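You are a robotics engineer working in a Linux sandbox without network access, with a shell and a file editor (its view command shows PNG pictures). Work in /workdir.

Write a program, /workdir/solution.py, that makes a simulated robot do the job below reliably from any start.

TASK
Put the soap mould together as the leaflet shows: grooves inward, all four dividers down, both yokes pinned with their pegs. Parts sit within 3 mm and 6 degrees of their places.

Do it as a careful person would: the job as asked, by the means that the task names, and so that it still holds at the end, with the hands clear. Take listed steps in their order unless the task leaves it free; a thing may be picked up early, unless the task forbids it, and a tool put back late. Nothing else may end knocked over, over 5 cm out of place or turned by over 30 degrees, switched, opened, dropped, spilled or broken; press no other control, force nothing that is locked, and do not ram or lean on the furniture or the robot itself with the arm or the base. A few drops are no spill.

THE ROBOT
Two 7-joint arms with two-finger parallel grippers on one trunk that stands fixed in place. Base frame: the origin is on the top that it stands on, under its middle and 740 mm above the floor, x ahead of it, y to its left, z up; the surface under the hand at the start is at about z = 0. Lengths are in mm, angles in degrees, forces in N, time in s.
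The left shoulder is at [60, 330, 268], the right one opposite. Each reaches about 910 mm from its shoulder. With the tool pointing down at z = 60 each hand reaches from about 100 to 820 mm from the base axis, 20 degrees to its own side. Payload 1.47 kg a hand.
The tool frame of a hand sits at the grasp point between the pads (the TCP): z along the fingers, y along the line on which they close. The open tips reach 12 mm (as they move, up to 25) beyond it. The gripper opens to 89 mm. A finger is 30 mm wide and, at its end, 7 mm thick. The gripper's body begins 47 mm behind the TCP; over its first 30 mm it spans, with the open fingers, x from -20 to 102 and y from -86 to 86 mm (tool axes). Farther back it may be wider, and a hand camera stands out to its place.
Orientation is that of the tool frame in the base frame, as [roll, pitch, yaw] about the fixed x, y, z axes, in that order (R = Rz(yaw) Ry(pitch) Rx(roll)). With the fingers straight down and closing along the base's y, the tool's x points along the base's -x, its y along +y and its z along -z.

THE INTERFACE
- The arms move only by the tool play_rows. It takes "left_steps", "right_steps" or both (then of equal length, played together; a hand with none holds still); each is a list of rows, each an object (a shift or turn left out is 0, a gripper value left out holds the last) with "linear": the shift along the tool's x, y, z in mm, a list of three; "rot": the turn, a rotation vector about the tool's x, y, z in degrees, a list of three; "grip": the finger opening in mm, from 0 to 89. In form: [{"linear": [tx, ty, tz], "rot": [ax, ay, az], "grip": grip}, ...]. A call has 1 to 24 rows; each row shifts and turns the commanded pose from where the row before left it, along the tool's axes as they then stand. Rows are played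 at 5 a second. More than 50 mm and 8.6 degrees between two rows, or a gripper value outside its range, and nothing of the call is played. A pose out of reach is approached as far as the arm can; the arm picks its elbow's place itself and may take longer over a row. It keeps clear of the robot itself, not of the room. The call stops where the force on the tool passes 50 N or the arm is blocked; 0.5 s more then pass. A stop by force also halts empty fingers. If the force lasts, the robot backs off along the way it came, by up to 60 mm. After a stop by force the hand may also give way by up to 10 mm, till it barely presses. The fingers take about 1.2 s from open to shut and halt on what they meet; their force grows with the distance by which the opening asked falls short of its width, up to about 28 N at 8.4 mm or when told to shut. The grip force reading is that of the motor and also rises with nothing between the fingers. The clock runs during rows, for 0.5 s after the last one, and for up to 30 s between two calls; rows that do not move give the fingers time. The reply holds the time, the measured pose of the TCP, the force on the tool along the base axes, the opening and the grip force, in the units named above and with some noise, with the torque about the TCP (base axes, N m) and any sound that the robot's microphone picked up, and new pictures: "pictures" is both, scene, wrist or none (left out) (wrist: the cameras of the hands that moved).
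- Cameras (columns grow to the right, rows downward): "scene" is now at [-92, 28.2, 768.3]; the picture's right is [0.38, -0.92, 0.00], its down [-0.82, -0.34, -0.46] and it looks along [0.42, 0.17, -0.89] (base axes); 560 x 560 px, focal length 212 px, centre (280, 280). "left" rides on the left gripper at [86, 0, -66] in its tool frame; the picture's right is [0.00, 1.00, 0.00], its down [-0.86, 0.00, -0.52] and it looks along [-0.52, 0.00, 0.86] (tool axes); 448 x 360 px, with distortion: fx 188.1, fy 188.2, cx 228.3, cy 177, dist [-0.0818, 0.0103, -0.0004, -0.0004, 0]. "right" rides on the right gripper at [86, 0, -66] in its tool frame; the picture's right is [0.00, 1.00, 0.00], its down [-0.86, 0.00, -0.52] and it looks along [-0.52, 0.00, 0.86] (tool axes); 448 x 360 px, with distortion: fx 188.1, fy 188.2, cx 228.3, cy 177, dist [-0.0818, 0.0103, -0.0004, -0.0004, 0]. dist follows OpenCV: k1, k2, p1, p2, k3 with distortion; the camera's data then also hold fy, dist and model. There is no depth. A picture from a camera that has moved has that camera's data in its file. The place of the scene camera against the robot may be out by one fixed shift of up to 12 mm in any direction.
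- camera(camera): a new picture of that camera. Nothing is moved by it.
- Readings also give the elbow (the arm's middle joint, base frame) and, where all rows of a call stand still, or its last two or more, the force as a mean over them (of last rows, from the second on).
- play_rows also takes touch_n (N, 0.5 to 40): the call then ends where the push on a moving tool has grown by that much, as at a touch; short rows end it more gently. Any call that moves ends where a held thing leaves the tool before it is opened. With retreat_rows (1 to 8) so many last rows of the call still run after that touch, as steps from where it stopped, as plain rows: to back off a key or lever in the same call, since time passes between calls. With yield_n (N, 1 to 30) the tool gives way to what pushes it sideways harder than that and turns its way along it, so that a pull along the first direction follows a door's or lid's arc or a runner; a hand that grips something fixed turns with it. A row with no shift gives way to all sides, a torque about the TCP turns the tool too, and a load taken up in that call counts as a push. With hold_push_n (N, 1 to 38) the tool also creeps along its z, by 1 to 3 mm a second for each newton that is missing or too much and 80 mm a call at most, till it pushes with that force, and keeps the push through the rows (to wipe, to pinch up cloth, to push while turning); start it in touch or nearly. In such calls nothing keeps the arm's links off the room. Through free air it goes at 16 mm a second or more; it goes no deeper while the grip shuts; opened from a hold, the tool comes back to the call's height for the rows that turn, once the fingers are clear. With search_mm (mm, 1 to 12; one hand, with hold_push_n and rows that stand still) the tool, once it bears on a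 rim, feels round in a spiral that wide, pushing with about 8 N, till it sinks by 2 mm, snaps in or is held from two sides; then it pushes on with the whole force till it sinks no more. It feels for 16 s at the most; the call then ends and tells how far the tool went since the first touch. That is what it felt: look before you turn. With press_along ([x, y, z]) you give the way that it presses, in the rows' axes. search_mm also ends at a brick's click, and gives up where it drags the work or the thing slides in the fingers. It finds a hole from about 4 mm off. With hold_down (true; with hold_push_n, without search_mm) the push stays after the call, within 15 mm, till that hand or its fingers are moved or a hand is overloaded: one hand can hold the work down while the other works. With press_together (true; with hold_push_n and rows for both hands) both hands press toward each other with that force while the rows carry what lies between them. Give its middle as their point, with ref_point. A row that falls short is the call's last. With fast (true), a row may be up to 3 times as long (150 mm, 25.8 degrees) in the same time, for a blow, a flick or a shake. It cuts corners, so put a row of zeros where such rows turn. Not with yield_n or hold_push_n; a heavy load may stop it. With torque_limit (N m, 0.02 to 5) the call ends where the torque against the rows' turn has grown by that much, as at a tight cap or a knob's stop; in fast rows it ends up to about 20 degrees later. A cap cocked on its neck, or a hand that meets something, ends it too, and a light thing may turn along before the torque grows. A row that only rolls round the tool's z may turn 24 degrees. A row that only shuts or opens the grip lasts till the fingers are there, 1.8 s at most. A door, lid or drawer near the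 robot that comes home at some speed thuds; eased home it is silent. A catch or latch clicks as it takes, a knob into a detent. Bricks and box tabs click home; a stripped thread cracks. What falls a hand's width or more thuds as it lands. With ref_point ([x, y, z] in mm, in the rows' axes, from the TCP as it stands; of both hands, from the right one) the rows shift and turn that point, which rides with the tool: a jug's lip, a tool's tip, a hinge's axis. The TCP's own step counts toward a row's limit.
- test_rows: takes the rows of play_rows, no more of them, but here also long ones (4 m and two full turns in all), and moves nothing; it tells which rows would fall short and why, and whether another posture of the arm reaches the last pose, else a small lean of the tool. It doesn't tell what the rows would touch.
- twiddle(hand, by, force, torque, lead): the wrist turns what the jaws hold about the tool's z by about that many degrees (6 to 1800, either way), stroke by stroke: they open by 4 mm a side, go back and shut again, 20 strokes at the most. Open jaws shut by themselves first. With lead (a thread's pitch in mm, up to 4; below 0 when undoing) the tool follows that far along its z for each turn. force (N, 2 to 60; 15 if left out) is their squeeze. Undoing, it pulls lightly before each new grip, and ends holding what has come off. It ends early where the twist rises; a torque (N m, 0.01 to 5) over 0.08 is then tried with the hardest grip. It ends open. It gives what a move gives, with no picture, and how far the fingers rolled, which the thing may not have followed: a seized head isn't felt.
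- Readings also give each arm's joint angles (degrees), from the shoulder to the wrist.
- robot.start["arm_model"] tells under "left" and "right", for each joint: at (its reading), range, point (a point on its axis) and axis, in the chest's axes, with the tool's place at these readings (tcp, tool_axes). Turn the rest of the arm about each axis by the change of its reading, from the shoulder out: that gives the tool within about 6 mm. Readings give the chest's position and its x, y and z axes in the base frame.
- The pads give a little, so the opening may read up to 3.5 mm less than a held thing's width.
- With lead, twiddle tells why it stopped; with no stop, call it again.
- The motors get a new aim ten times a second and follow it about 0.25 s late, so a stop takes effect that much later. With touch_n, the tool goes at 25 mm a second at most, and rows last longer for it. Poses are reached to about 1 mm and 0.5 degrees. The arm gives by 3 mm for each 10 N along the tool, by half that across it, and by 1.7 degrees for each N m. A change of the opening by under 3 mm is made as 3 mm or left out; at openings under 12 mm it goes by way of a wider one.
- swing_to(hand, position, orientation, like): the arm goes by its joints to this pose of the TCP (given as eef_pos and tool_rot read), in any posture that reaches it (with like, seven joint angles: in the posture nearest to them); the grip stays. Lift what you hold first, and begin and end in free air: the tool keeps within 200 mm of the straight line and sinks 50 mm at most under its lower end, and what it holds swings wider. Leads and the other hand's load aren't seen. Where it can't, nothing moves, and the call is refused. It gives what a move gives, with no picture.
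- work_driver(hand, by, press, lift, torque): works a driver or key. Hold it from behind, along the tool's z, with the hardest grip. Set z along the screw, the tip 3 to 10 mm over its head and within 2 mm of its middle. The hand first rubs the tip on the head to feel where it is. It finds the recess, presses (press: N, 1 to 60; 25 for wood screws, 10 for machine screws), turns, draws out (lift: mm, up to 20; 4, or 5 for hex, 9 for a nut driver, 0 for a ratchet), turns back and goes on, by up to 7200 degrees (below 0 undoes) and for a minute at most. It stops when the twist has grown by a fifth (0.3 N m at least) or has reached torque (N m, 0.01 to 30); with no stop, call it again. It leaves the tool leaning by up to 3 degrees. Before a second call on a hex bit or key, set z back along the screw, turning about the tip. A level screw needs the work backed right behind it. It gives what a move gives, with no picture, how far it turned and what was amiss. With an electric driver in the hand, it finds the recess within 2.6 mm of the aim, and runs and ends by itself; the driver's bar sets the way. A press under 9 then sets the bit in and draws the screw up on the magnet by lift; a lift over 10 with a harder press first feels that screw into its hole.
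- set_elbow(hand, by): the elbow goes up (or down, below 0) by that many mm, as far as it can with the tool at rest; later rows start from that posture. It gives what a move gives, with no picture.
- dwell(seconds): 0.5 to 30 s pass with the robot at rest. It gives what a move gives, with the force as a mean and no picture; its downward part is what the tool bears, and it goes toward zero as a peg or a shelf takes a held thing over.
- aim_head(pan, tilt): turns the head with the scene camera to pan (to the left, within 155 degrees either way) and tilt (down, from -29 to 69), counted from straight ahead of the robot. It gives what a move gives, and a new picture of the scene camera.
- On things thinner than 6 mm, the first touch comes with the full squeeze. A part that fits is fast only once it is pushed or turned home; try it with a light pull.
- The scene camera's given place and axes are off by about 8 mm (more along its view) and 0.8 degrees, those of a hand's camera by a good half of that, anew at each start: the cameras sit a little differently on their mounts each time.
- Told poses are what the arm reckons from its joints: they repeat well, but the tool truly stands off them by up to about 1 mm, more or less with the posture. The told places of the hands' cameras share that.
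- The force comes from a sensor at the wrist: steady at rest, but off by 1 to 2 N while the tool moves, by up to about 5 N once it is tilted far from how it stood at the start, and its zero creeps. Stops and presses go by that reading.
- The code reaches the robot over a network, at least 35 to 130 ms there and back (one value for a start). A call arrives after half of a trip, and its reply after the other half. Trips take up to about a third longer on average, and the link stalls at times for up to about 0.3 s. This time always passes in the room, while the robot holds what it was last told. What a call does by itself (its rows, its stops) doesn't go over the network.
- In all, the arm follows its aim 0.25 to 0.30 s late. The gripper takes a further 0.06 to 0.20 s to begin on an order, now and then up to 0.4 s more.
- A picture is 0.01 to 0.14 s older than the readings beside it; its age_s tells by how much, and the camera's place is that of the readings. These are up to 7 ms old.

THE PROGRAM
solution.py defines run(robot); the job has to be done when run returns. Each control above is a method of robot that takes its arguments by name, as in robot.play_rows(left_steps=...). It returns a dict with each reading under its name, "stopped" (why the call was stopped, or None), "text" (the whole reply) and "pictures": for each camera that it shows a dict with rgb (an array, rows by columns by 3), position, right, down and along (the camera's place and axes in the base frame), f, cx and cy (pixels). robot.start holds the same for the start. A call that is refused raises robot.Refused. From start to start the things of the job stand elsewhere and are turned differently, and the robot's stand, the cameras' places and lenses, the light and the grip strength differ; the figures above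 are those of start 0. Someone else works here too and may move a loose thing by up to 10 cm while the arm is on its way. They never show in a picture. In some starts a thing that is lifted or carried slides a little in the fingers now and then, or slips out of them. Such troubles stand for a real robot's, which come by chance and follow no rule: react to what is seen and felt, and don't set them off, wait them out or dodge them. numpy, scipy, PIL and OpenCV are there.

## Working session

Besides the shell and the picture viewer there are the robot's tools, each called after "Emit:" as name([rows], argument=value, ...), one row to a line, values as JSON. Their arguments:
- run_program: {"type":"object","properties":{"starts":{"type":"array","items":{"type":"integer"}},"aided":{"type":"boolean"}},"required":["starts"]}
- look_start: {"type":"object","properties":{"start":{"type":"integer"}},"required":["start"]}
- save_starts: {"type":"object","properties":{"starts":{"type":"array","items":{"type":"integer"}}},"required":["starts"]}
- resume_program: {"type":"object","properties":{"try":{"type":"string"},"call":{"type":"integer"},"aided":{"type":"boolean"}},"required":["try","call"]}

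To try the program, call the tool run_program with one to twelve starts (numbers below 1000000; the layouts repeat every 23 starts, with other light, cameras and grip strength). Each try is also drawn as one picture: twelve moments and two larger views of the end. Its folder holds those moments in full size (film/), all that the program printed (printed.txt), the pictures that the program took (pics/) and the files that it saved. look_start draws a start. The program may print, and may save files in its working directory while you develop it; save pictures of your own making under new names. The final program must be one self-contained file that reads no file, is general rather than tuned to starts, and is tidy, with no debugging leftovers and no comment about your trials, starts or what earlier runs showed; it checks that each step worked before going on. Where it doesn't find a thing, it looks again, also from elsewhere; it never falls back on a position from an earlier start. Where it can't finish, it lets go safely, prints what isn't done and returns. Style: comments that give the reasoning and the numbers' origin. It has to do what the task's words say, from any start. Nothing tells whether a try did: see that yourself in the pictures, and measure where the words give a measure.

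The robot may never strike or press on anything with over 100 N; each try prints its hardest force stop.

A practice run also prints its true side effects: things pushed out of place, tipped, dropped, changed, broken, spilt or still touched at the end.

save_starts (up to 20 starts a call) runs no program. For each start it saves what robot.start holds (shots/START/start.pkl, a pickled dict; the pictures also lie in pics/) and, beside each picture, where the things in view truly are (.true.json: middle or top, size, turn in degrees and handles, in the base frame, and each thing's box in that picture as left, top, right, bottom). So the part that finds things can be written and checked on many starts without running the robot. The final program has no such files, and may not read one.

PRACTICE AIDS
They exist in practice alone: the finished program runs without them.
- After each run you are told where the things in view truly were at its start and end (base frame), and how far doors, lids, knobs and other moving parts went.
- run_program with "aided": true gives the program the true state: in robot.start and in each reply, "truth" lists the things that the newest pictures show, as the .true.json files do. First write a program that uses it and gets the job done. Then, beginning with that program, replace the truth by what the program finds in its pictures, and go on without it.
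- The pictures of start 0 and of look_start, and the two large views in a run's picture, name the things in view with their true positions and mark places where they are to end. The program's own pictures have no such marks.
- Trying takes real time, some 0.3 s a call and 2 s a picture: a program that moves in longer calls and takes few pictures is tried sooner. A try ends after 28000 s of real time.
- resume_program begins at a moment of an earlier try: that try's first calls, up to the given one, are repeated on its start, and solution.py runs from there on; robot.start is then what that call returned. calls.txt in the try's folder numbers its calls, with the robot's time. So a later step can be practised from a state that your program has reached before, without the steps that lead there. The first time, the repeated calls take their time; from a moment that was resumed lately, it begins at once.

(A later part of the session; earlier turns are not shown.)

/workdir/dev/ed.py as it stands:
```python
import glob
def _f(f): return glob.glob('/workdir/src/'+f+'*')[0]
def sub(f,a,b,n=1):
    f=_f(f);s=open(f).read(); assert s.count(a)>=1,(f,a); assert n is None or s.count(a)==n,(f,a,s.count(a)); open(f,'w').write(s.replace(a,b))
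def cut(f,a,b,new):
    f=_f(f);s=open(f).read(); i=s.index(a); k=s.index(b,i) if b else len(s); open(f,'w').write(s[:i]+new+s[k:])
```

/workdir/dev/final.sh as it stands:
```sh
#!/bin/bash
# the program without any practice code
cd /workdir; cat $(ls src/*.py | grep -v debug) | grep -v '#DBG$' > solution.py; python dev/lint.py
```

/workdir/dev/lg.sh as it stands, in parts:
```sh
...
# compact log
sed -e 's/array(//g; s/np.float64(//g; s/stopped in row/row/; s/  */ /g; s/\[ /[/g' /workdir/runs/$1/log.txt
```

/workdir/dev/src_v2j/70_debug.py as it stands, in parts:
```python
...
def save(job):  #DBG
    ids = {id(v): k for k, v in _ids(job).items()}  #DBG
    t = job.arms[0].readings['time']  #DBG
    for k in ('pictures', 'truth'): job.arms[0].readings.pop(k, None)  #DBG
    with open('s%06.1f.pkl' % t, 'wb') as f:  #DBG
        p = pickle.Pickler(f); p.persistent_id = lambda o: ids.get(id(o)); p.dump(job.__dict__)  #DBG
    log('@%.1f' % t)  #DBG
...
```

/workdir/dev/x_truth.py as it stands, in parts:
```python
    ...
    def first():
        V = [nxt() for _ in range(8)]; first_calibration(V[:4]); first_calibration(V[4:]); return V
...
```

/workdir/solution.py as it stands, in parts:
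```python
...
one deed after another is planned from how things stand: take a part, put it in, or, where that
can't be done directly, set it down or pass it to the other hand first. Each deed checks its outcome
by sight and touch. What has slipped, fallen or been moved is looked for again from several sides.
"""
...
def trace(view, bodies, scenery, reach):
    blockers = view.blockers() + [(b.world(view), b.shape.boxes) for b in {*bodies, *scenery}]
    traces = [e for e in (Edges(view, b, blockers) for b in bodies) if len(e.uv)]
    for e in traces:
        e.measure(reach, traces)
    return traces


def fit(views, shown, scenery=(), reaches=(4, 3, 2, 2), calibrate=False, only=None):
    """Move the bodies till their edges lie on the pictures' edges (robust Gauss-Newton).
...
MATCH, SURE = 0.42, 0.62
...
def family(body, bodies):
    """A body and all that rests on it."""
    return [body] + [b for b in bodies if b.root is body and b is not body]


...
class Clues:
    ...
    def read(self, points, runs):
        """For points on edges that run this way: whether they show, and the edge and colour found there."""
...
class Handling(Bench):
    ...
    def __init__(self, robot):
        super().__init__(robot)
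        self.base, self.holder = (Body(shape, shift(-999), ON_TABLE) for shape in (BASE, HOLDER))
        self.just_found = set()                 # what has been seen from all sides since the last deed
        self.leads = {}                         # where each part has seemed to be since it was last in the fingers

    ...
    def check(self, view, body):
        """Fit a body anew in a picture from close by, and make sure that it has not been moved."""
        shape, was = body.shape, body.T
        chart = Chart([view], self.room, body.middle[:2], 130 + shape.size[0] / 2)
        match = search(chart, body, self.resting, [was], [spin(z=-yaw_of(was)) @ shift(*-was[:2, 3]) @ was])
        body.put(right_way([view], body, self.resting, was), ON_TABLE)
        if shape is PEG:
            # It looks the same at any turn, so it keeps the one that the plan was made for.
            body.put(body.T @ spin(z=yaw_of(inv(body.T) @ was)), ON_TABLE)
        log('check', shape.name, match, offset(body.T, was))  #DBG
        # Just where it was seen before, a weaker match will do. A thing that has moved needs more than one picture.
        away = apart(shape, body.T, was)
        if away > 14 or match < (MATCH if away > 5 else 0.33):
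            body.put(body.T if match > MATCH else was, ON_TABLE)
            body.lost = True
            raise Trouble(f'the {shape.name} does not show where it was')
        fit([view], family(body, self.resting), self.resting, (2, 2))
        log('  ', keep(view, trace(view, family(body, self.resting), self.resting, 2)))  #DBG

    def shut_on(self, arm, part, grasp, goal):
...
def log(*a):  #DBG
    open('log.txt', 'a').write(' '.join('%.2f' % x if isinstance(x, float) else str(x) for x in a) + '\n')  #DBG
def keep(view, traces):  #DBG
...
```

```bash
cd /workdir; sed -n '/^@1480/,$p;' runs/065_start11/log.txt | head -0; awk '/^@/{t=substr($1,2)+0} t>=1490' runs/065_start11/log.txt | grep -vE '^  (marks|short)' | cut -c1-150 | sed 's/np.float64//g; s/array//g; s/  */ /g' | awk '/^find/{last=$0; n++; if(n>1) next} !/^find/{if(n>1)print last; n=0} {print}' | head -120
```

```text
@1502.7
plan peg 1.27 ('right', 'insert', ([409.39, 197.56, 122.79]), ([ 0.43, -0.26, -0.87]), (148.1387908359684)) 1s
 regard 0.49 [-0.03 -0.13 0.55 0.12 -0. -0. ]
 base 0.91 [ 0.81 -0.56 -0.02]
 k057
 regard 0.45 [-0.04 -0.19 0.59 0.05 -0. -0. ]
 base 0.72 [ 0.06 -0.23 -0. ]
 k058
 down None [ 0.3 -0.2 1.6] 0.64
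 k059
 placed peg 0.89 [-104.62 -0.08 61.06] [-0.79 0.05 -0. ] height 0.86
@1526.1
plan peg 75.54 ('left', 'take', ([386.16, -54.48, 29.44]), ([-0.69, -0.14, -0.71]), (-168.20407501987054)) 24s
check peg 0.71 [-0.14 2.36 -0. -0. -0. -3.07]
 k060
feel stopped in row 5 (le [ 0.05 0.34 4.26 -0.05 -0.11 -0.07] 0.39
take peg True [ 0.25 0.14 5.26 0.02 -0.1 -0.14]
TROUBLE the fingers did not get hold of the peg
@1569.6
find peg 0.54 [332.25 -66.69 8.9 ] 102.48 [0. 1. 0.] 4
find peg 0.50 [332.48 -67.66 8.96] 104.01 [-0. 1. 0.] 10
REFUSED right [ 27.6 -71.2 -5.8 104.2 17.3 110.1 -36. ] [ -0.37 -87.82 0.52 69.48 0.25 115.56 66.97] it found no way there; nothing moved
find peg 0.51 [331.55 -62.64 8.91] 96.59 [-0. 1. 0.] 18
find peg 0.65 [331.72 -67.12 13.52] 105.06 [-0.31 0.94 -0.11] 38
@2016.2
plan peg 91.42 ('right', 'take', ([385.64, -54.71, 29.39]), ([-0.69, -0.16, -0.71]), (-167.04183151463934)) 11s
check peg 0.71 [ 0.08 3.14 -0. -0.45 -0.09 -3.81]
 k061
feel stopped in row 6 (ri [ 0.5 0.54 3.84 -0.05 0.1 0.03] 0.39
take peg True [ 0.6 0.34 4.94 -0.05 0.1 0.03]
TROUBLE the fingers did not get hold of the peg
@2065.7
find peg 0.40 [331.9 -65.9 8.89] 101.51 [-0. 1. -0.] 4
find peg 0.43 [331.59 -65.87 13.86] 103.48 [-0.32 0.94 -0.11] 10
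REFUSED right [ 49.3 -70. -12.5 91.1 35.8 94.1 -112.1] [ 44.67 -89.65 0.73 46.24 12.22 71.13 -87.83] it found no way there; nothing mov
find peg 0.43 [331.64 -65.97 13.79] 103.67 [-0.32 0.94 -0.11] 18
find peg 0.61 [331.59 -66.51 13.55] 104.33 [-0.32 0.94 -0.11] 38
@2514.9
plan peg 97.90 ('left', 'take', ([385.67, -54.84, 29.42]), ([-0.69, -0.15, -0.71]), (-167.82254805605962)) 11s
check peg 0.65 [ 0.87 -2.28 -0. 0.32 0.08 3.27]
 k062
feel stopped in row 5 (le [ 0.39 -0.15 4.7 0.09 0.03 0.1 ] 0.39
take peg True [ 0.29 -0.45 5.7 0.09 0.03 0.1 ]
TROUBLE the fingers did not get hold of the peg
@2560.9
find peg 0.36 [406.22 -51.36 8.91] -79.13 [-0. 1. 0.] 4
find peg 0.62 [331.86 -67.43 13.58] 105.72 [-0.32 0.94 -0.11] 38
@2968.9
plan peg 99.27 ('right', 'take', ([385.62, -54.41, 29.45]), ([-0.69, -0.17, -0.71]), (-166.39222628767953)) 11s
check peg 0.69 [ 0.04 3.83 -0. -0.57 -0.11 -4.68]
 k063
feel stopped in row 6 (ri [ 0.66 -0.01 3.49 -0.09 0.19 0.03] 0.39
take peg True [ 0.76 0.09 4.99 -0.09 0.19 0.03]
TROUBLE the fingers did not get hold of the peg
@3016.7
find peg 0.30 [331.96 -66.23 8.89] 102.27 [-0. 1. -0.] 4
find peg 0.64 [331.87 -67.18 13.59] 105.50 [-0.33 0.94 -0.11] 38
@3458.6
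plan peg 105.35 ('left', 'take', ([385.7 , -54.44, 29.47]), ([-0.69, -0.16, -0.71]), (-166.6819850071329)) 15s
check peg 0.73 [-0.91 3.2 -0. -0.46 -0.09 -3.88]
 k064
feel stopped in row 6 (le [-0.2 0.02 4.08 -0.26 0.16 0.12] 0.39
take peg True [-0.3 -0.18 5.18 -0.18 0.08 0.05]
TROUBLE the fingers did not get hold of the peg
@3506.7
find peg 0.39 [406.01 -49.79 8.91] -76.70 [0. 1. 0.] 4
find peg 0.63 [331.63 -66.67 13.44] 104.56 [-0.33 0.94 -0.1 ] 38
@3935.9
plan peg 103.38 ('left', 'take', ([380.66, -55.85, 35.01]), ([-0.49, -0.11, -0.87]), (12.448769754532977)) 14s
check peg 0.64 [-1.28 2.93 -0.01 -0.47 -0.09 -4.09]
 k065
feel stopped in row 9 (le [0.41 0.72 0.12 0.02 0.11 0.15] 0.39
grip 16.40 [-0.4 0.4 0.3] [0.71 0.22 1.62 0.04 0.01 0.15]
@3985.2
plan peg 63.95 ('left', 'put_down', ([ 190.13, -104.17, 35.59]), ([-0.47, -0.2 , -0.86]), (68.53569929121628)) 6s
put [-0.23 1.07 2.01 -0.15 -0.08 -0.08] [-0.3 0.9 -0.3]
@4005.4
plan peg 47.42 ('right', 'take', ([ 162.75, -132.56, 26.34]), ([-0., -0., -1.]), (60.00000000000001)) 91s
check peg 0.73 [ 4.32 1.34 0. -0. 0. 4.58]
 k066
feel stopped in row 9 (ri [ 0.63 -0.36 -0.88 0.01 -0.22 0.01] 0.51
grip 8.00 [1.3 0.1 1.9] [ 0.73 -0.46 0.12 0.01 -0.22 0.01]
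@4061.9
plan peg 37.42 ('right', 'hand_over', ([329.68, -23.32, 270.85]), ([-0.03, 0.67, -0.74]), (88.19708718752354)) 7s
over 0.50 [-1.05 1.08 0.26 0. 0.08 -0.09] None k067
grip 17.60 [-0.9 0.9 -0.6] [ 0.26 0.55 0.13 -0.14 -0.03 0. ]
 handed [-0.9 0.8 -0.6] 17.60
@4091.2
plan peg 1.17 ('left', 'insert', ([303.54, 17.78, 118.81]), ([-0., 0., -1.]), (-31.97668428502282)) 1s
 regard 0.38 [-0.07 0.07 0.39 -0.07 -0.01 0.01]
 base 0.66 [-0.23 0.6 0.1 ]
 k068
 regard 0.37 [-0.21 0.28 0.1 -0.05 -0.01 0. ]
 base 0.55 [ 0.29 -0.13 -0. ]
 k069
 in 0 [ 0.3 0.72 -0.4 ] [ 0.41 -0.87 7.16 0.23 -0.03 -0.01]
 down stopped in row 3 (le [-0.8 0.3 -0.6] 31.16
 searched time: 4116.8
left_eef_pos: [303.7, 21.1, 134.7]
left_tool_rot: [-179.7, 0.2, -31.9]
left_ft_force: [-0.8, 0.7, -0.8]
left_mean force: [-0.5, 1.06, 5.41]
left_wrist_torque: [-0.05, -0.1, 0.02]
left_gri [-0.8 0.7 -0.8] 16.16
 down stopped in row 3 (le [-0.7 0.3 -0.7] 16.06
 searched time: 4135.1
left_eef_pos: [305.5, 21.3, 132.7]
left_tool_rot: [179.8, -0.1, -32.1]
left_ft_force: [-3.6, -2.0, 6.8]
left_mean force: [-0.41, -0.39, 6.79]
left_wrist_torque: [-0.15, 0.13, 0.04]
left_g [-3.6 -2. 6.8] 14.16
 down stopped in row 3 (le [-0.7 0.8 -0.7] 13.36
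 searched time: 4153.5
left_eef_pos: [306.3, 18.9, 124.9]
left_tool_rot: [179.7, -0.5, -29.5]
left_ft_force: [3.1, 0.0, 6.6]
left_mean force: [-0.14, -0.09, 6.37]
left_wrist_torque: [-0.01, -0.11, -0.01]
left_g [3.1 0. 6.6] 6.36
```

```bash
cd /workdir; python -c "
from PIL import Image
ims=[Image.open('runs/065_start11/k%03d.jpg'%k) for k in (60,65,68,70)]
c=Image.new('RGB',(1344,1080))
for i,a in enumerate(ims): c.paste(a.resize((672,540)),(i%2*672,i//2*540))
c.save('dev/a.png')"; awk '/^@/{t=substr($1,2)+0} t>=4091' runs/065_start11/log.txt | grep -vE '^(  marks|  short|left_)' | cut -c1-150 | sed 's/np.float64//g; s/array//g; s/  */ /g' | tail -n +14 | head -70
```

```text
 down stopped in row 3 (le [-0.7 0.8 -0.7] 13.36
 searched time: 4153.5
 k070
 placed peg 0.29 [106.39 0.73 60.96] [-0.65 0.8 0. ] height -4.18
@4156.7
find peg 0.67 [360.07 -14.69 25.52] -118.19 [ 0.13 -0.92 -0.38] 4
@4200.6
plan peg 52.22 ('right', 'take', ([378.66, -25.96, 40.86]), ([-0.43, 0.26, -0.87]), (-31.2145414399311)) 54s
check peg 0.68 [ 1.53 2.86 0.01 -1.34 0.88 -3.88]
 k071
feel None [ 1.06 -0.35 -2.88 0.24 -0.18 0.03] 0.51
grip 0.00 [0.7 0.1 2.1] [ 1.06 0.35 -0.68 0.24 -0.18 0.03]
take peg False [ 1.16 0.35 -0.78 0.24 -0.18 0.03]
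TROUBLE the fingers did not get hold of the peg
@4248.5
find peg 0.73 [502.01 26.46 8.92] 18.71 [0. 1. 0.] 4
@4286.7
plan peg 44.85 ('right', 'take', ([503.15, 23.1 , 29. ]), ([ 0.08, -0.25, -0.97]), (-71.29089274586593)) 40s
check peg 0.63 [-0.76 0.05 -0. 0. 0. 2. ]
 k072
feel stopped in row 9 (ri [ 0.37 -1.1 -0.17 0.09 0.04 0.01] 0.51
grip 8.00 [ 1. -0.3 1.9] [ 0.07 -1. 0.63 0.09 0.03 -0.09]
@4344.4
plan peg 36.18 ('right', 'hand_over', ([329.76, -27.3 , 273.22]), ([-0.02, 0.77, -0.64]), (87.57888749301338)) 6s
over 0.52 [-1.47 -1.54 -0.93 -0.26 -0.09 0.14] None k073
grip 17.60 [-0.9 0.8 -0.4] [ 0.24 0.91 0.29 0.02 0.23 -0.25]
 handed [-0.5 1. -0.9] 17.60
@4376.3
plan peg 1.16 ('left', 'insert', ([303.79, 17.58, 119.14]), ([-0., 0., -1.]), (-31.836241474294905)) 1s
 regard 0.39 [-0.01 0.07 1.53 0.08 0. 0.01]
 base 0.79 [-8.05 5.59 -3.59]
TROUBLE the mould does not show where it was
@4383.8
find mould base 0.74 [350.97 111.86 0.7 ] -125.41 [-0. 0. 1.] 4
 k074
 placed divider 0.94 [19.7 -1.03 20.01] [ 0.08 -0.06 -0.01] height 0.21
 placed divider 0.98 [-58.22 -0.99 19.86] [0.06 0.04 0.27] height -0.20
 placed divider 0.96 [58.66 -1. 19.95] [0.05 0.03 0.2 ] height -0.06
 placed divider 0.96 [-19.48 -1.07 19.89] [0.03 0.09 0.26] height -0.19
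 placed grooved side 0.95 [ 0.28 -45.71 10.98] [ 0.09 -0.01 0.03] height 0.03
 placed grooved side 0.96 [ 0.15 45.53 10.97] [ 0.04 -0. -0.11] height 0.01
 placed yoke 0.94 [-103.98 -0.2 61.09] [-0.02 0.15 -0.1 ] height 0.17
 placed yoke 0.27 [105.22 -1.46 61.07] [-0.02 0.14 0.26] height 0.11
 placed peg 0.85 [-103.89 -0.55 61.38] [ 0.16 0.03 -0. ] height 0.79
@4415.2
find yoke 0.70 [289.82 -55.01 0.46] 179.00 [ 0. -0. 1.] 4
@4448.8
plan yoke 2.58 ('left', 'put_down', ([449.88, -0.19, 56.2 ]), ([ 0., 0., -1.]), (-120.0052498965556)) 0s
put [0.72 0.69 0.4 0.01 0.09 0.01] [-0.2 0.4 -0.7]
@4474.5
plan yoke 7.84 ('left', 'take', ([256.83, -54.44, 42.76]), ([-0., 0., -1.]), (178.9984357608644)) 1s
check yoke 0.78 [ 0.82 1.12 0.11 0. -0.01 0.89]
 k075
grip 20.00 [-0.3 0.4 -1.1] [ 0.64 -0.18 0.34 0.09 -0.17 0.2 ]
@4492.1
plan yoke 2.14 ('left', 'insert', ([264.14, 45.88, 104.21]), ([ 0., -0., -1.]), (144.59115746552624)) 0s
 regard 0.53 [0.22 0.1 0.72 0.26 0.15 0.02]
 base 0.86 [-0.28 -0.18 -0.01]
 k076
 regard 0.48 [0.21 0.08 0.66 0.23 0.14 0.01]
 base 0.65 [-0.07 0.21 0.04]
 k077
 down None [-0.5 0.4 -0.6] -0.49
 k078
 placed yoke 0.99 [103.97 -0.24 61.2 ] [ 0.05 -0.04 0.18] height 0.77
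@4513.0
plan peg 1.84 ('left', 'take', ([450. , -0. , 56.82]), ([-0., 0., -1.]), (-45.00000000000001)) 7s
check peg 0.82 [-0.38 0.38 -0. 0. -0. 0. ]
 k079
grip 17.60 [-0.3 0.3 -1.1] [ 0.1 -0.3 0.52 0.14 0.14 0.2 ]
```

View /workdir/dev/a.png

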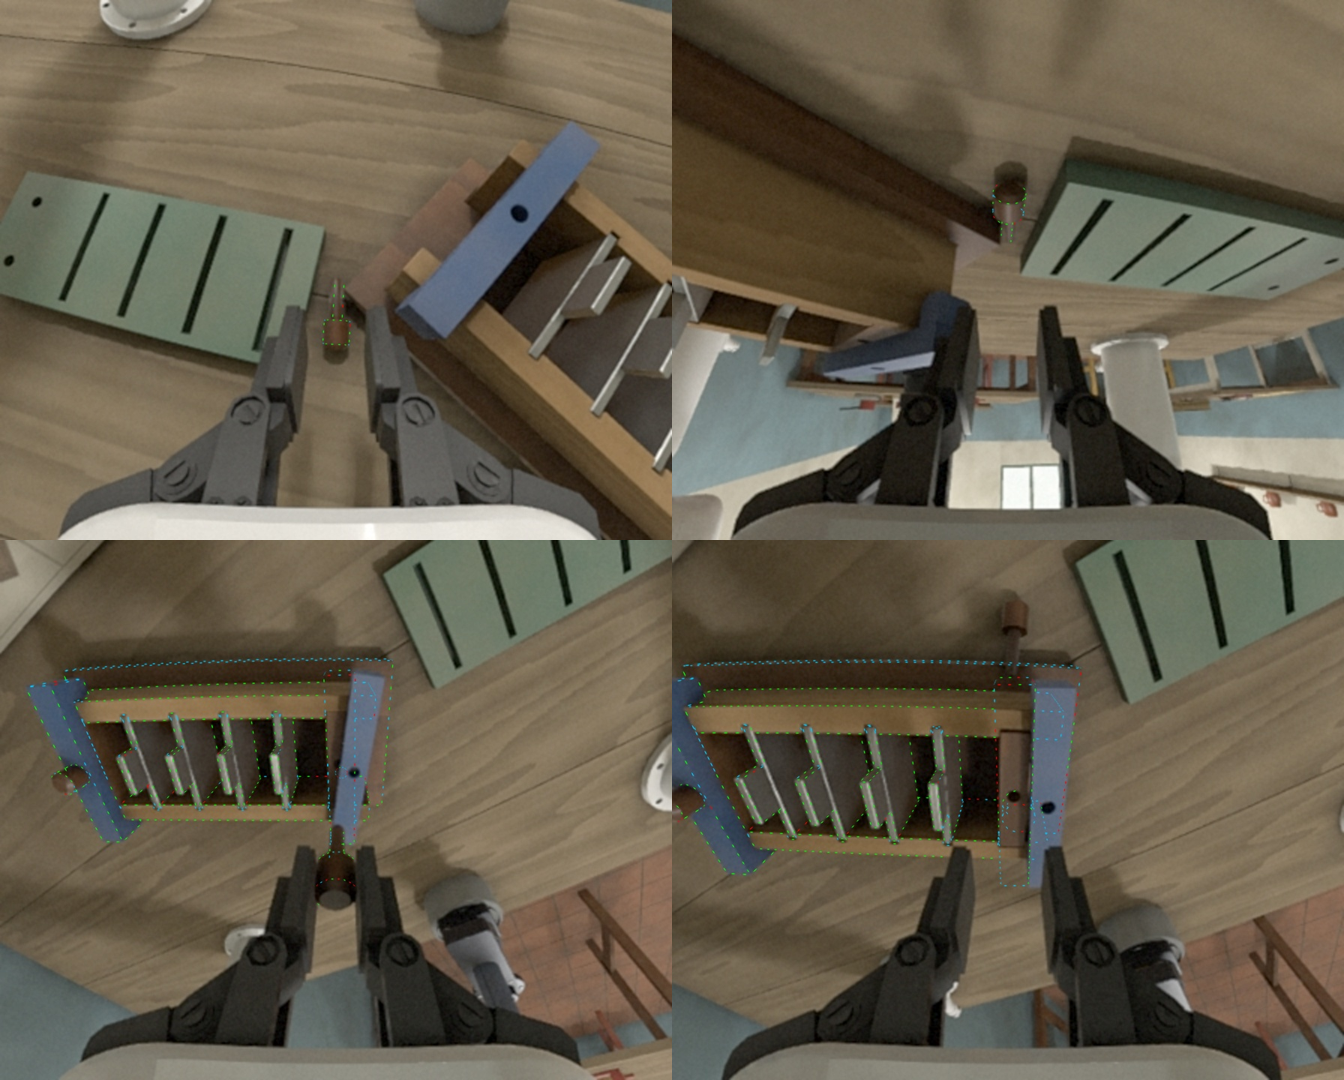

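```bash
cd /workdir/dev; python - <<'E'
from ed import *
sub('60','''        fit([view], family(body, self.resting), self.resting, (2, 2))
        log('  ', keep(view, trace(view, family(body, self.resting), self.resting, 2)))  #DBG
''','''        if match > SURE:
            self.leads.pop(body, None)
        fit([view], family(body, self.resting), self.resting, (2, 2))
        log('  ', keep(view, trace(view, family(body, self.resting), self.resting, 2)))  #DBG
''')
sub('60',"# where each part has seemed to be since it was last in the fingers","# where each part has seemed to be since it was last known for sure")
sub('10','''can't be done directly, set it down or pass it to the other hand first. Each deed checks its outcome
by sight and touch. What has slipped, fallen or been moved is looked for again from several sides.''','''can't be done directly, set it down, pass it to the other hand or draw it out of a corner first.
Each deed checks its outcome by sight and touch. What has slipped, fallen or been moved is looked
for again from several sides.''')
E
cd ..; bash dev/final.sh; awk 'length>120' solution.py; grep -nE 'log\(|DBG|keep\(|pickle|open\(|time\.' solution.py; python -m pyflakes solution.py 2>/dev/null; python -c "import ast;ast.parse(open('solution.py').read())"; wc -l solution.py; cp solution.py dev/solution_v2k.py; cp -r src dev/src_v2k
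```

```text
lint ok
unused: ['HOLDER_FLOOR']
354:        log = np.log(cv2.GaussianBlur(self.rgb, (0, 0), 1.0) + 3)
673:    inner, outer = (sample(np.log(grey + 5), views[0].pixels(side - shifts[:, None])) for side in q)
838:        level = cv2.GaussianBlur(np.log(view.rgb + 25), (0, 0), 0.9)
941:        profile = np.log(sample(cv2.GaussianBlur(view.rgb, (0, 0), 0.6), uv) + 10)
2216 solution.py
```

Emit:
run_program(starts=[424,425,426,427,428,429,430,431,432,433,434,435])

```text
start 424: the program ran to its end; ended at 793 s after 434 calls; force stops 0; side effects: none; picture: runs/066_start424/film.png
truly, at the start (base frame, mm): mould base middle [275.0, -64.0, 10.0], turned -150.0 degrees; grooved side middle [235.0, 240.0, 33.0], turned 90.0 degrees; end block middle [493.0, 151.0, 28.0], turned -68.0 degrees; blue yoke middle [106.0, 104.0, 15.0], turned -92.0 degrees; locking peg middle [444.0, -331.0, 25.0], turned -132.0 degrees; grooved side middle [189.0, -350.0, 33.0], turned -106.0 degrees; end block middle [461.0, 341.0, 28.0], turned -9.0 degrees; blue yoke middle [387.0, 220.0, 15.0], turned -37.0 degrees; locking peg middle [392.0, -614.0, 25.0], turned 75.0 degrees; divider middle [350.0, -264.0, 42.0], turned -89.0 degrees; divider middle [351.0, -314.0, 42.0], turned -89.0 degrees; divider middle [352.0, -364.0, 42.0], turned -89.0 degrees; divider middle [353.0, -414.0, 42.0], turned -89.0 degrees; divider holder middle [352.0, -369.0, 9.0], turned -89.0 degrees; leaflet middle [625.0, -146.0, 133.0], turned -91.0 degrees
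truly, at the end (base frame, mm): mould base middle [269.0, -68.0, 10.0], turned -150.0 degrees; grooved side middle [291.0, -108.0, 44.0], turned -150.0 degrees; end block middle [359.0, -17.0, 48.0], turned 30.0 degrees; blue yoke middle [179.0, -121.0, 76.0], turned -150.0 degrees; locking peg middle [179.0, -122.0, 86.0], turned -107.0 degrees; grooved side middle [247.0, -29.0, 44.0], turned 30.0 degrees; end block middle [179.0, -121.0, 48.0], turned 30.0 degrees; blue yoke middle [360.0, -17.0, 76.0], turned -150.0 degrees; locking peg middle [359.0, -18.0, 86.0], turned 101.0 degrees; divider middle [252.0, -78.0, 58.0], turned 30.0 degrees; divider middle [218.0, -98.0, 58.0], turned -151.0 degrees; divider middle [320.0, -40.0, 58.0], turned -150.0 degrees; divider middle [286.0, -59.0, 58.0], turned 30.0 degrees; leaflet middle [625.0, -146.0, 133.0], turned -91.0 degrees; divider holder middle [352.0, -369.0, 9.0], turned -89.0 degrees
Trying again: the divider has slipped out of the fingers.
The mould is put together.

start 425: the program ran to its end; ended at 863 s after 458 calls; force stops 0; side effects: none; picture: runs/066_start425/film.png
truly, at the start (base frame, mm): mould base middle [353.0, 103.0, 10.0], turned 58.0 degrees; grooved side middle [222.0, 431.0, 33.0], turned 87.0 degrees; end block middle [163.0, 279.0, 28.0], turned -18.0 degrees; blue yoke middle [413.0, 355.0, 15.0], turned -65.0 degrees; locking peg middle [167.0, -273.0, 25.0], turned 55.0 degrees; grooved side middle [132.0, -108.0, 33.0], turned -82.0 degrees; end block middle [115.0, 108.0, 28.0], turned 71.0 degrees; blue yoke middle [333.0, 524.0, 15.0], turned -44.0 degrees; locking peg middle [444.0, -229.0, 25.0], turned -68.0 degrees; divider middle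 [350.0, -105.0, 42.0], turned -90.0 degrees; divider middle [350.0, -155.0, 42.0], turned -90.0 degrees; divider middle [350.0, -205.0, 42.0], turned -90.0 degrees; divider middle [350.0, -255.0, 42.0], turned -90.0 degrees; leaflet middle [642.0, 124.0, 133.0], turned -93.0 degrees; divider holder middle [350.0, -210.0, 9.0], turned -90.0 degrees; soap pot middle [630.0, 590.0, 65.0], turned -82.0 degrees
truly, at the end (base frame, mm): mould base middle [353.0, 103.0, 10.0], turned 58.0 degrees; grooved side middle [391.0, 79.0, 44.0], turned -122.0 degrees; end block middle [297.0, 15.0, 48.0], turned 58.0 degrees; blue yoke middle [407.0, 192.0, 76.0], turned -122.0 degrees; locking peg middle [407.0, 193.0, 86.0], turned 172.0 degrees; grooved side middle [314.0, 127.0, 44.0], turned 58.0 degrees; end block middle [407.0, 192.0, 48.0], turned 58.0 degrees; blue yoke middle [298.0, 14.0, 76.0], turned -122.0 degrees; locking peg middle [298.0, 14.0, 86.0], turned -101.0 degrees; divider middle [363.0, 119.0, 58.0], turned -122.0 degrees; divider middle [322.0, 53.0, 58.0], turned -122.0 degrees; divider middle [384.0, 153.0, 58.0], turned -122.0 degrees; divider middle [343.0, 86.0, 58.0], turned 58.0 degrees; divider holder middle [350.0, -210.0, 9.0], turned -90.0 degrees; leaflet middle [642.0, 124.0, 133.0], turned -93.0 degrees
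Trying again: the grooved side does not show where it was.
The mould is put together.

start 426: the program ran to its end; ended at 767 s after 412 calls; force stops 0; side effects: none; picture: runs/066_start426/film.png
truly, at the start (base frame, mm): mould base middle [291.0, 316.0, 10.0], turned 93.0 degrees; grooved side middle [235.0, 638.0, 33.0], turned 82.0 degrees; end block middle [355.0, 730.0, 28.0], turned 4.0 degrees; blue yoke middle [390.0, 609.0, 15.0], turned -98.0 degrees; locking peg middle [540.0, 73.0, 25.0], turned 166.0 degrees; grooved side middle [148.0, 93.0, 33.0], turned -75.0 degrees; end block middle [130.0, 464.0, 28.0], turned 95.0 degrees; blue yoke middle [414.0, 807.0, 15.0], turned -19.0 degrees; locking peg middle [201.0, -116.0, 25.0], turned 180.0 degrees; divider middle [316.0, 100.0, 42.0], turned -91.0 degrees; divider middle [316.0, 50.0, 42.0], turned -91.0 degrees; divider middle [315.0, 0.0, 42.0], turned -91.0 degrees; divider middle [315.0, -50.0, 42.0], turned -91.0 degrees; divider holder middle [315.0, -5.0, 9.0], turned -91.0 degrees; leaflet middle [638.0, 320.0, 133.0], turned -85.0 degrees
truly, at the end (base frame, mm): mould base middle [294.0, 313.0, 10.0], turned 93.0 degrees; grooved side middle [340.0, 315.0, 44.0], turned -87.0 degrees; end block middle [300.0, 209.0, 48.0], turned -87.0 degrees; blue yoke middle [300.0, 209.0, 76.0], turned 93.0 degrees; locking peg middle [300.0, 209.0, 86.0], turned -59.0 degrees; grooved side middle [249.0, 311.0, 44.0], turned 93.0 degrees; end block middle [289.0, 417.0, 48.0], turned 93.0 degrees; blue yoke middle [289.0, 416.0, 76.0], turned -87.0 degrees; locking peg middle [289.0, 416.0, 86.0], turned 180.0 degrees; divider middle [295.0, 293.0, 58.0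], turned -87.0 degrees; divider middle [291.0, 371.0, 58.0], turned -87.0 degrees; divider middle [293.0, 332.0, 58.0], turned -87.0 degrees; divider middle [297.0, 255.0, 58.0], turned -87.0 degrees; divider holder middle [315.0, -5.0, 9.0], turned -91.0 degrees; leaflet middle [638.0, 320.0, 133.0], turned -85.0 degrees
The mould is put together.

start 427: the program ran to its end; ended at 1065 s after 574 calls; force stops 0; side effects: none; picture: runs/066_start427/film.png
truly, at the start (base frame, mm): mould base middle [242.0, 173.0, 10.0], turned 176.0 degrees; grooved side middle [250.0, 569.0, 33.0], turned 91.0 degrees; end block middle [138.0, 557.0, 28.0], turned -117.0 degrees; blue yoke middle [422.0, 552.0, 15.0], turned -70.0 degrees; locking peg middle [318.0, 52.0, 25.0], turned -87.0 degrees; grooved side middle [121.0, -81.0, 33.0], turned -91.0 degrees; end block middle [193.0, 410.0, 28.0], turned 30.0 degrees; blue yoke middle [404.0, 362.0, 15.0], turned 138.0 degrees; locking peg middle [429.0, -68.0, 25.0], turned -53.0 degrees; divider middle [341.0, -6.0, 42.0], turned -89.0 degrees; divider middle [342.0, -56.0, 42.0], turned -89.0 degrees; divider middle [343.0, -106.0, 42.0], turned -89.0 degrees; divider middle [344.0, -156.0, 42.0], turned -89.0 degrees; leaflet middle [594.0, 117.0, 133.0], turned -90.0 degrees; divider holder middle [343.0, -111.0, 9.0], turned -89.0 degrees
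truly, at the end (base frame, mm): mould base middle [241.0, 170.0, 10.0], turned 175.0 degrees; grooved side middle [237.0, 125.0, 44.0], turned 175.0 degrees; end block middle [345.0, 162.0, 48.0], turned -5.0 degrees; blue yoke middle [138.0, 180.0, 76.0], turned -5.0 degrees; locking peg middle [138.0, 179.0, 86.0], turned -72.0 degrees; grooved side middle [246.0, 216.0, 44.0], turned -5.0 degrees; end block middle [137.0, 180.0, 48.0], turned 175.0 degrees; blue yoke middle [346.0, 162.0, 76.0], turned -5.0 degrees; locking peg middle [345.0, 162.0, 86.0], turned -143.0 degrees; divider middle [183.0, 176.0, 58.0], turned -5.0 degrees; divider middle [222.0, 172.0, 58.0], turned 175.0 degrees; divider middle [299.0, 166.0, 58.0], turned -5.0 degrees; divider middle [261.0, 169.0, 58.0], turned -5.0 degrees; leaflet middle [594.0, 117.0, 133.0], turned -90.0 degrees; divider holder middle [343.0, -111.0, 9.0], turned -89.0 degrees
Trying again: the grooved side did not go down.
Trying again: the end block has slipped out of the fingers.
Trying again: the end block has slipped out of the fingers.
Trying again: the divider has slipped out of the fingers.
The mould is put together.

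start 428: the program ran to its end; ended at 935 s after 482 calls; force stops 0; side effects: none; picture: runs/066_start428/film.png
truly, at the start (base frame, mm): mould base middle [221.0, 305.0, 10.0], turned 83.0 degrees; grooved side middle [143.0, 599.0, 33.0], turned 64.0 degrees; end block middle [348.0, 263.0, 28.0], turned -7.0 degrees; blue yoke middle [455.0, 468.0, 15.0], turned -180.0 degrees; locking peg middle [374.0, -122.0, 25.0], turned 112.0 degrees; grooved side middle [249.0, 9.0, 33.0], turned -63.0 degrees; end block middle [305.0, 645.0, 28.0], turned -12.0 degrees; blue yoke middle [408.0, 673.0, 15.0], turned 91.0 degrees; locking peg middle [252.0, -190.0, 25.0], turned -139.0 degrees; divider middle [398.0, 146.0, 42.0], turned -84.0 degrees; divider middle [403.0, 97.0, 42.0], turned -84.0 degrees; divider middle [409.0, 47.0, 42.0], turned -84.0 degrees; divider middle [414.0, -3.0, 42.0], turned -84.0 degrees; divider holder middle [409.0, 42.0, 9.0], turned -84.0 degrees; leaflet middle [610.0, 303.0, 133.0], turned -93.0 degrees; soap pot middle [630.0, 790.0, 65.0], turned -82.0 degrees
truly, at the end (base frame, mm): mould base middle [222.0, 304.0, 10.0], turned 82.0 degrees; grooved side middle [177.0, 311.0, 44.0], turned 82.0 degrees; end block middle [206.0, 201.0, 48.0], turned -98.0 degrees; blue yoke middle [206.0, 202.0, 76.0], turned 82.0 degrees; locking peg middle [237.0, 408.0, 86.0], turned -159.0 degrees; grooved side middle [267.0, 298.0, 44.0], turned -98.0 degrees; end block middle [237.0, 407.0, 48.0], turned -98.0 degrees; blue yoke middle [237.0, 408.0, 76.0], turned -98.0 degrees; locking peg middle [206.0, 202.0, 86.0], turned 152.0 degrees; divider middle [213.0, 246.0, 58.0], turned 81.0 degrees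; divider middle [224.0, 324.0, 58.0], turned 82.0 degrees; divider middle [230.0, 362.0, 58.0], turned 82.0 degrees; divider middle [219.0, 285.0, 58.0], turned 82.0 degrees; divider holder middle [409.0, 42.0, 9.0], turned -84.0 degrees; leaflet middle [610.0, 303.0, 133.0], turned -93.0 degrees
Trying again: the divider has slipped out of the fingers.
Trying again: the fingers did not get hold of the yoke.
The mould is put together.

start 429: the program ran to its end; ended at 756 s after 412 calls; force stops 0; side effects: none; picture: runs/066_start429/film.png
truly, at the start (base frame, mm): mould base middle [279.0, 116.0, 10.0], turned -93.0 degrees; grooved side middle [205.0, 435.0, 33.0], turned 92.0 degrees; end block middle [114.0, 107.0, 28.0], turned -122.0 degrees; blue yoke middle [467.0, 212.0, 15.0], turned 176.0 degrees; locking peg middle [213.0, -97.0, 25.0], turned -109.0 degrees; grooved side middle [258.0, -257.0, 33.0], turned -99.0 degrees; end block middle [278.0, 376.0, 28.0], turned 62.0 degrees; blue yoke middle [437.0, 427.0, 15.0], turned -35.0 degrees; locking peg middle [124.0, -118.0, 25.0], turned 23.0 degrees; divider middle [378.0, -123.0, 42.0], turned -89.0 degrees; divider middle [379.0, -173.0, 42.0], turned -89.0 degrees; divider middle [380.0, -223.0, 42.0], turned -89.0 degrees; divider middle [381.0, -273.0, 42.0], turned -89.0 degrees; leaflet middle [611.0, 209.0, 133.0], turned -92.0 degrees; divider holder middle [380.0, -228.0, 9.0], turned -89.0 degrees; soap pot middle [630.0, 590.0, 65.0], turned -82.0 degrees
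truly, at the end (base frame, mm): mould base middle [280.0, 116.0, 10.0], turned -93.0 degrees; grooved side middle [235.0, 119.0, 44.0], turned 87.0 degrees; end block middle [287.0, 220.0, 48.0], turned -93.0 degrees; blue yoke middle [287.0, 220.0, 76.0], turned 87.0 degrees; locking peg middle [275.0, 12.0, 86.0], turned -42.0 degrees; grooved side middle [325.0, 113.0, 44.0], turned -93.0 degrees; end block middle [275.0, 12.0, 48.0], turned 87.0 degrees; blue yoke middle [275.0, 12.0, 76.0], turned -93.0 degrees; locking peg middle [287.0, 220.0, 86.0], turned -4.0 degrees; divider middle [279.0, 97.0, 58.0], turned -93.0 degrees; divider middle [283.0, 175.0, 58.0], turned -94.0 degrees; divider middle [277.0, 58.0, 58.0], turned 86.0 degrees; divider middle [281.0, 135.0, 58.0], turned -93.0 degrees; divider holder middle [380.0, -228.0, 9.0], turned -89.0 degrees; leaflet middle [611.0, 209.0, 133.0], turned -92.0 degrees
The mould is put together.

start 430: the program ran to its end; ended at 735 s after 406 calls; force stops 0; side effects: none; picture: runs/066_start430/film.png
truly, at the start (base frame, mm): mould base middle [296.0, 276.0, 10.0], turned 160.0 degrees; grooved side middle [234.0, 663.0, 33.0], turned 83.0 degrees; end block middle [309.0, 458.0, 28.0], turned 142.0 degrees; blue yoke middle [403.0, 811.0, 15.0], turned -43.0 degrees; locking peg middle [79.0, 97.0, 25.0], turned 127.0 degrees; grooved side middle [222.0, 6.0, 33.0], turned -87.0 degrees; end block middle [332.0, 610.0, 28.0], turned 149.0 degrees; blue yoke middle [136.0, 544.0, 15.0], turned 4.0 degrees; locking peg middle [508.0, 102.0, 25.0], turned 32.0 degrees; divider middle [351.0, 66.0, 42.0], turned -97.0 degrees; divider middle [345.0, 16.0, 42.0],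 turned -97.0 degrees; divider middle [339.0, -33.0, 42.0], turned -97.0 degrees; divider middle [333.0, -83.0, 42.0], turned -97.0 degrees; divider holder middle [338.0, -38.0, 9.0], turned -97.0 degrees; leaflet middle [611.0, 347.0, 133.0], turned -90.0 degrees
truly, at the end (base frame, mm): mould base middle [298.0, 275.0, 10.0], turned 160.0 degrees; grooved side middle [314.0, 317.0, 44.0], turned -20.0 degrees; end block middle [200.0, 311.0, 48.0], turned 159.0 degrees; blue yoke middle [396.0, 238.0, 76.0], turned -20.0 degrees; locking peg middle [201.0, 311.0, 86.0], turned 167.0 degrees; grooved side middle [282.0, 232.0, 44.0], turned 160.0 degrees; end block middle [395.0, 238.0, 48.0], turned 159.0 degrees; blue yoke middle [201.0, 311.0, 76.0], turned -20.0 degrees; locking peg middle [396.0, 239.0, 86.0], turned -121.0 degrees; divider middle [316.0, 268.0, 58.0], turned -21.0 degrees; divider middle [352.0, 255.0, 58.0], turned 159.0 degrees; divider middle [279.0, 281.0, 58.0], turned 159.0 degrees; divider middle [243.0, 294.0, 58.0], turned 159.0 degrees; divider holder middle [338.0, -38.0, 9.0], turned -97.0 degrees; leaflet middle [611.0, 347.0, 133.0], turned -90.0 degrees
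The mould is put together.

start 431: the program ran to its end; ended at 741 s after 421 calls; force stops 0; side effects: none; picture: runs/066_start431/film.png
truly, at the start (base frame, mm): mould base middle [248.0, -118.0, 10.0], turned 1.0 degrees; grooved side middle [163.0, 149.0, 33.0], turned 91.0 degrees; end block middle [303.0, -329.0, 28.0], turned -66.0 degrees; blue yoke middle [332.0, 60.0, 15.0], turned 164.0 degrees; locking peg middle [351.0, -713.0, 25.0], turned -171.0 degrees; grooved side middle [202.0, -416.0, 33.0], turned -98.0 degrees; end block middle [233.0, 88.0, 28.0], turned 171.0 degrees; blue yoke middle [337.0, 213.0, 15.0], turned 117.0 degrees; locking peg middle [421.0, -519.0, 25.0], turned -12.0 degrees; divider middle [326.0, -407.0, 42.0], turned -89.0 degrees; divider middle [326.0, -457.0, 42.0], turned -89.0 degrees; divider middle [327.0, -507.0, 42.0], turned -89.0 degrees; divider middle [328.0, -557.0, 42.0], turned -89.0 degrees; divider holder middle [327.0, -512.0, 9.0], turned -89.0 degrees; leaflet middle [622.0, -311.0, 133.0], turned -89.0 degrees; soap pot middle [630.0, 290.0, 65.0], turned -82.0 degrees
truly, at the end (base frame, mm): mould base middle [255.0, -117.0, 10.0], turned 2.0 degrees; grooved side middle [257.0, -163.0, 44.0], turned -178.0 degrees; end block middle [152.0, -120.0, 48.0], turned 2.0 degrees; blue yoke middle [360.0, -114.0, 76.0], turned 2.0 degrees; locking peg middle [360.0, -114.0, 86.0], turned -169.0 degrees; grooved side middle [254.0, -72.0, 44.0], turned 2.0 degrees; end block middle [360.0, -114.0, 48.0], turned -178.0 degrees; blue yoke middle [152.0, -120.0, 76.0], turned -178.0 degrees; locking peg middle [152.0, -120.0, 86.0], turned 80.0 degrees; divider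 middle [198.0, -119.0, 58.0], turned 2.0 degrees; divider middle [314.0, -116.0, 58.0], turned 2.0 degrees; divider middle [236.0, -118.0, 58.0], turned 2.0 degrees; divider middle [275.0, -117.0, 58.0], turned 2.0 degrees; leaflet middle [622.0, -311.0, 133.0], turned -89.0 degrees; divider holder middle [327.0, -512.0, 9.0], turned -89.0 degrees
The mould is put together.

start 432: the program ran to its end; ended at 737 s after 408 calls; force stops 0; side effects: none; picture: runs/066_start432/film.png
truly, at the start (base frame, mm): mould base middle [236.0, 213.0, 10.0], turned -103.0 degrees; grooved side middle [250.0, 565.0, 33.0], turned 88.0 degrees; end block middle [455.0, 240.0, 28.0], turned -175.0 degrees; blue yoke middle [341.0, 606.0, 15.0], turned -128.0 degrees; locking peg middle [457.0, -176.0, 25.0], turned 31.0 degrees; grooved side middle [174.0, -123.0, 33.0], turned -67.0 degrees; end block middle [374.0, 448.0, 28.0], turned 164.0 degrees; blue yoke middle [144.0, 475.0, 15.0], turned 9.0 degrees; locking peg middle [462.0, 16.0, 25.0], turned -12.0 degrees; divider middle [367.0, -4.0, 42.0], turned -96.0 degrees; divider middle [362.0, -53.0, 42.0], turned -96.0 degrees; divider middle [356.0, -103.0, 42.0], turned -96.0 degrees; divider middle [351.0, -153.0, 42.0], turned -96.0 degrees; divider holder middle [356.0, -108.0, 9.0], turned -96.0 degrees; leaflet middle [627.0, 276.0, 133.0], turned -85.0 degrees; soap pot middle [630.0, 690.0, 65.0], turned -82.0 degrees
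truly, at the end (base frame, mm): mould base middle [239.0, 211.0, 10.0], turned -104.0 degrees; grooved side middle [283.0, 199.0, 44.0], turned -104.0 degrees; end block middle [215.0, 109.0, 48.0], turned -104.0 degrees; blue yoke middle [214.0, 109.0, 76.0], turned 76.0 degrees; locking peg middle [266.0, 312.0, 86.0], turned 24.0 degrees; grooved side middle [195.0, 222.0, 44.0], turned 76.0 degrees; end block middle [265.0, 311.0, 48.0], turned 76.0 degrees; blue yoke middle [265.0, 312.0, 76.0], turned -104.0 degrees; locking peg middle [215.0, 109.0, 86.0], turned 147.0 degrees; divider middle [235.0, 192.0, 58.0], turned -104.0 degrees; divider middle [225.0, 154.0, 58.0], turned -105.0 degrees; divider middle [254.0, 267.0, 58.0], turned -104.0 degrees; divider middle [244.0, 229.0, 58.0], turned -104.0 degrees; divider holder middle [356.0, -108.0, 9.0], turned -96.0 degrees
The mould is put together.

start 433: the program ran to its end; ended at 826 s after 434 calls; force stops 0; side effects: none; picture: runs/066_start433/film.png
truly, at the start (base frame, mm): mould base middle [171.0, -99.0, 10.0], turned 105.0 degrees; grooved side middle [298.0, 202.0, 33.0], turned 66.0 degrees; end block middle [48.0, 138.0, 28.0], turned -178.0 degrees; blue yoke middle [410.0, -27.0, 15.0], turned -83.0 degrees; locking peg middle [418.0, -540.0, 25.0], turned -80.0 degrees; grooved side middle [194.0, -426.0, 33.0], turned -109.0 degrees; end block middle [419.0, 127.0, 28.0], turned 179.0 degrees; blue yoke middle [380.0, 405.0, 15.0], turned -126.0 degrees; locking peg middle [329.0, -512.0, 25.0], turned -96.0 degrees; divider middle [363.0, -198.0, 42.0], turned -86.0 degrees; divider middle [366.0, -248.0, 42.0], turned -86.0 degrees; divider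 middle [369.0, -298.0, 42.0], turned -86.0 degrees; divider middle [372.0, -348.0, 42.0], turned -86.0 degrees; divider holder middle [370.0, -303.0, 9.0], turned -86.0 degrees; leaflet middle [609.0, -139.0, 133.0], turned -93.0 degrees
truly, at the end (base frame, mm): mould base middle [173.0, -99.0, 10.0], turned 105.0 degrees; grooved side middle [217.0, -87.0, 44.0], turned -75.0 degrees; end block middle [200.0, -199.0, 48.0], turned 105.0 degrees; blue yoke middle [199.0, -199.0, 76.0], turned -75.0 degrees; locking peg middle [200.0, -199.0, 86.0], turned -48.0 degrees; grooved side middle [129.0, -110.0, 44.0], turned 104.0 degrees; end block middle [147.0, 2.0, 48.0], turned -75.0 degrees; blue yoke middle [148.0, 2.0, 76.0], turned -75.0 degrees; locking peg middle [148.0, 2.0, 86.0], turned -71.0 degrees; divider middle [168.0, -80.0, 58.0], turned -75.0 degrees; divider middle [177.0, -117.0, 58.0], turned -75.0 degrees; divider middle [157.0, -42.0, 58.0], turned -75.0 degrees; divider middle [188.0, -155.0, 58.0], turned -75.0 degrees; soap pot middle [630.0, 390.0, 65.0], turned -82.0 degrees; divider holder middle [370.0, -303.0, 9.0], turned -86.0 degrees
The mould is put together.

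start 434: the program ran to its end; ended at 1495 s after 674 calls; force stops 0; side effects: none; picture: runs/066_start434/film.png
truly, at the start (base frame, mm): mould base middle [337.0, 6.0, 10.0], turned -117.0 degrees; grooved side middle [236.0, 367.0, 33.0], turned 86.0 degrees; end block middle [337.0, 314.0, 28.0], turned -94.0 degrees; blue yoke middle [99.0, 147.0, 15.0], turned -147.0 degrees; locking peg middle [161.0, -342.0, 9.0], turned 94.0 degrees; grooved side middle [231.0, -360.0, 33.0], turned -98.0 degrees; end block middle [320.0, 231.0, 28.0], turned 89.0 degrees; blue yoke middle [359.0, 426.0, 15.0], turned 88.0 degrees; locking peg middle [416.0, -432.0, 25.0], turned -103.0 degrees; divider middle [338.0, -202.0, 42.0], turned -88.0 degrees; divider middle [339.0, -252.0, 42.0], turned -88.0 degrees; divider middle [341.0, -302.0, 42.0], turned -88.0 degrees; divider middle [343.0, -352.0, 42.0], turned -88.0 degrees; leaflet middle [601.0, 90.0, 133.0], turned -87.0 degrees; divider holder middle [341.0, -307.0, 9.0], turned -88.0 degrees
truly, at the end (base frame, mm): mould base middle [334.0, 6.0, 10.0], turned -117.0 degrees; grooved side middle [374.0, -15.0, 44.0], turned -117.0 degrees; end block middle [286.0, -87.0, 48.0], turned -117.0 degrees; blue yoke middle [382.0, 98.0, 76.0], turned -117.0 degrees; locking peg middle [286.0, -88.0, 86.0], turned 58.0 degrees; grooved side middle [293.0, 26.0, 44.0], turned 63.0 degrees; end block middle [382.0, 98.0, 48.0], turned -117.0 degrees; blue yoke middle [286.0, -87.0, 76.0], turned 62.0 degrees; locking peg middle [382.0, 98.0, 86.0], turned -116.0 degrees; divider middle [325.0, -12.0, 58.0], turned -117.0 degrees; divider middle [361.0, 57.0, 58.0], turned 63.0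 degrees; divider middle [342.0, 22.0, 58.0], turned -117.0 degrees; divider middle [306.0, -46.0, 58.0], turned -117.0 degrees; divider holder middle [341.0, -307.0, 9.0], turned -88.0 degrees; leaflet middle [601.0, 90.0, 133.0], turned -87.0 degrees
Trying again: the fingers did not get hold of the peg.
Trying again: the peg has slipped out of the fingers.
Trying again: the peg could not be taken where it lay.
Trying again: the fingers did not get hold of the peg.
Trying again: the fingers did not get hold of the peg.
The mould is put together.

start 435: the program ran to its end; ended at 770 s after 406 calls; force stops 0; side effects: none; picture: runs/066_start435/film.png
truly, at the start (base frame, mm): mould base middle [243.0, 232.0, 10.0], turned -81.0 degrees; grooved side middle [234.0, 588.0, 33.0], turned 89.0 degrees; end block middle [387.0, 268.0, 28.0], turned 38.0 degrees; blue yoke middle [287.0, 623.0, 15.0], turned -11.0 degrees; locking peg middle [413.0, -53.0, 25.0], turned -77.0 degrees; grooved side middle [116.0, -72.0, 33.0], turned -108.0 degrees; end block middle [457.0, 379.0, 28.0], turned -20.0 degrees; blue yoke middle [410.0, 524.0, 15.0], turned -49.0 degrees; locking peg middle [513.0, -192.0, 25.0], turned 41.0 degrees; divider middle [334.0, 10.0, 42.0], turned -96.0 degrees; divider middle [329.0, -40.0, 42.0], turned -96.0 degrees; divider middle [324.0, -90.0, 42.0], turned -96.0 degrees; divider middle [318.0, -140.0, 42.0], turned -96.0 degrees; leaflet middle [625.0, 193.0, 133.0], turned -84.0 degrees; divider holder middle [323.0, -95.0, 9.0], turned -96.0 degrees
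truly, at the end (base frame, mm): mould base middle [245.0, 231.0, 10.0], turned -81.0 degrees; grooved side middle [290.0, 237.0, 44.0], turned -81.0 degrees; end block middle [229.0, 333.0, 48.0], turned 99.0 degrees; blue yoke middle [229.0, 333.0, 76.0], turned -81.0 degrees; locking peg middle [230.0, 333.0, 86.0], turned 112.0 degrees; grooved side middle [200.0, 224.0, 44.0], turned 99.0 degrees; blue yoke middle [260.0, 128.0, 76.0], turned -81.0 degrees; locking peg middle [261.0, 128.0, 86.0], turned 117.0 degrees; divider middle [236.0, 288.0, 58.0], turned -82.0 degrees; divider middle [242.0, 250.0, 58.0], turned -81.0 degrees; divider middle [248.0, 211.0, 58.0], turned -81.0 degrees; divider middle [254.0, 173.0, 58.0], turned -82.0 degrees; divider holder middle [323.0, -95.0, 9.0], turned -96.0 degrees; leaflet middle [625.0, 193.0, 133.0], turned -84.0 degrees
The mould is put together.
```

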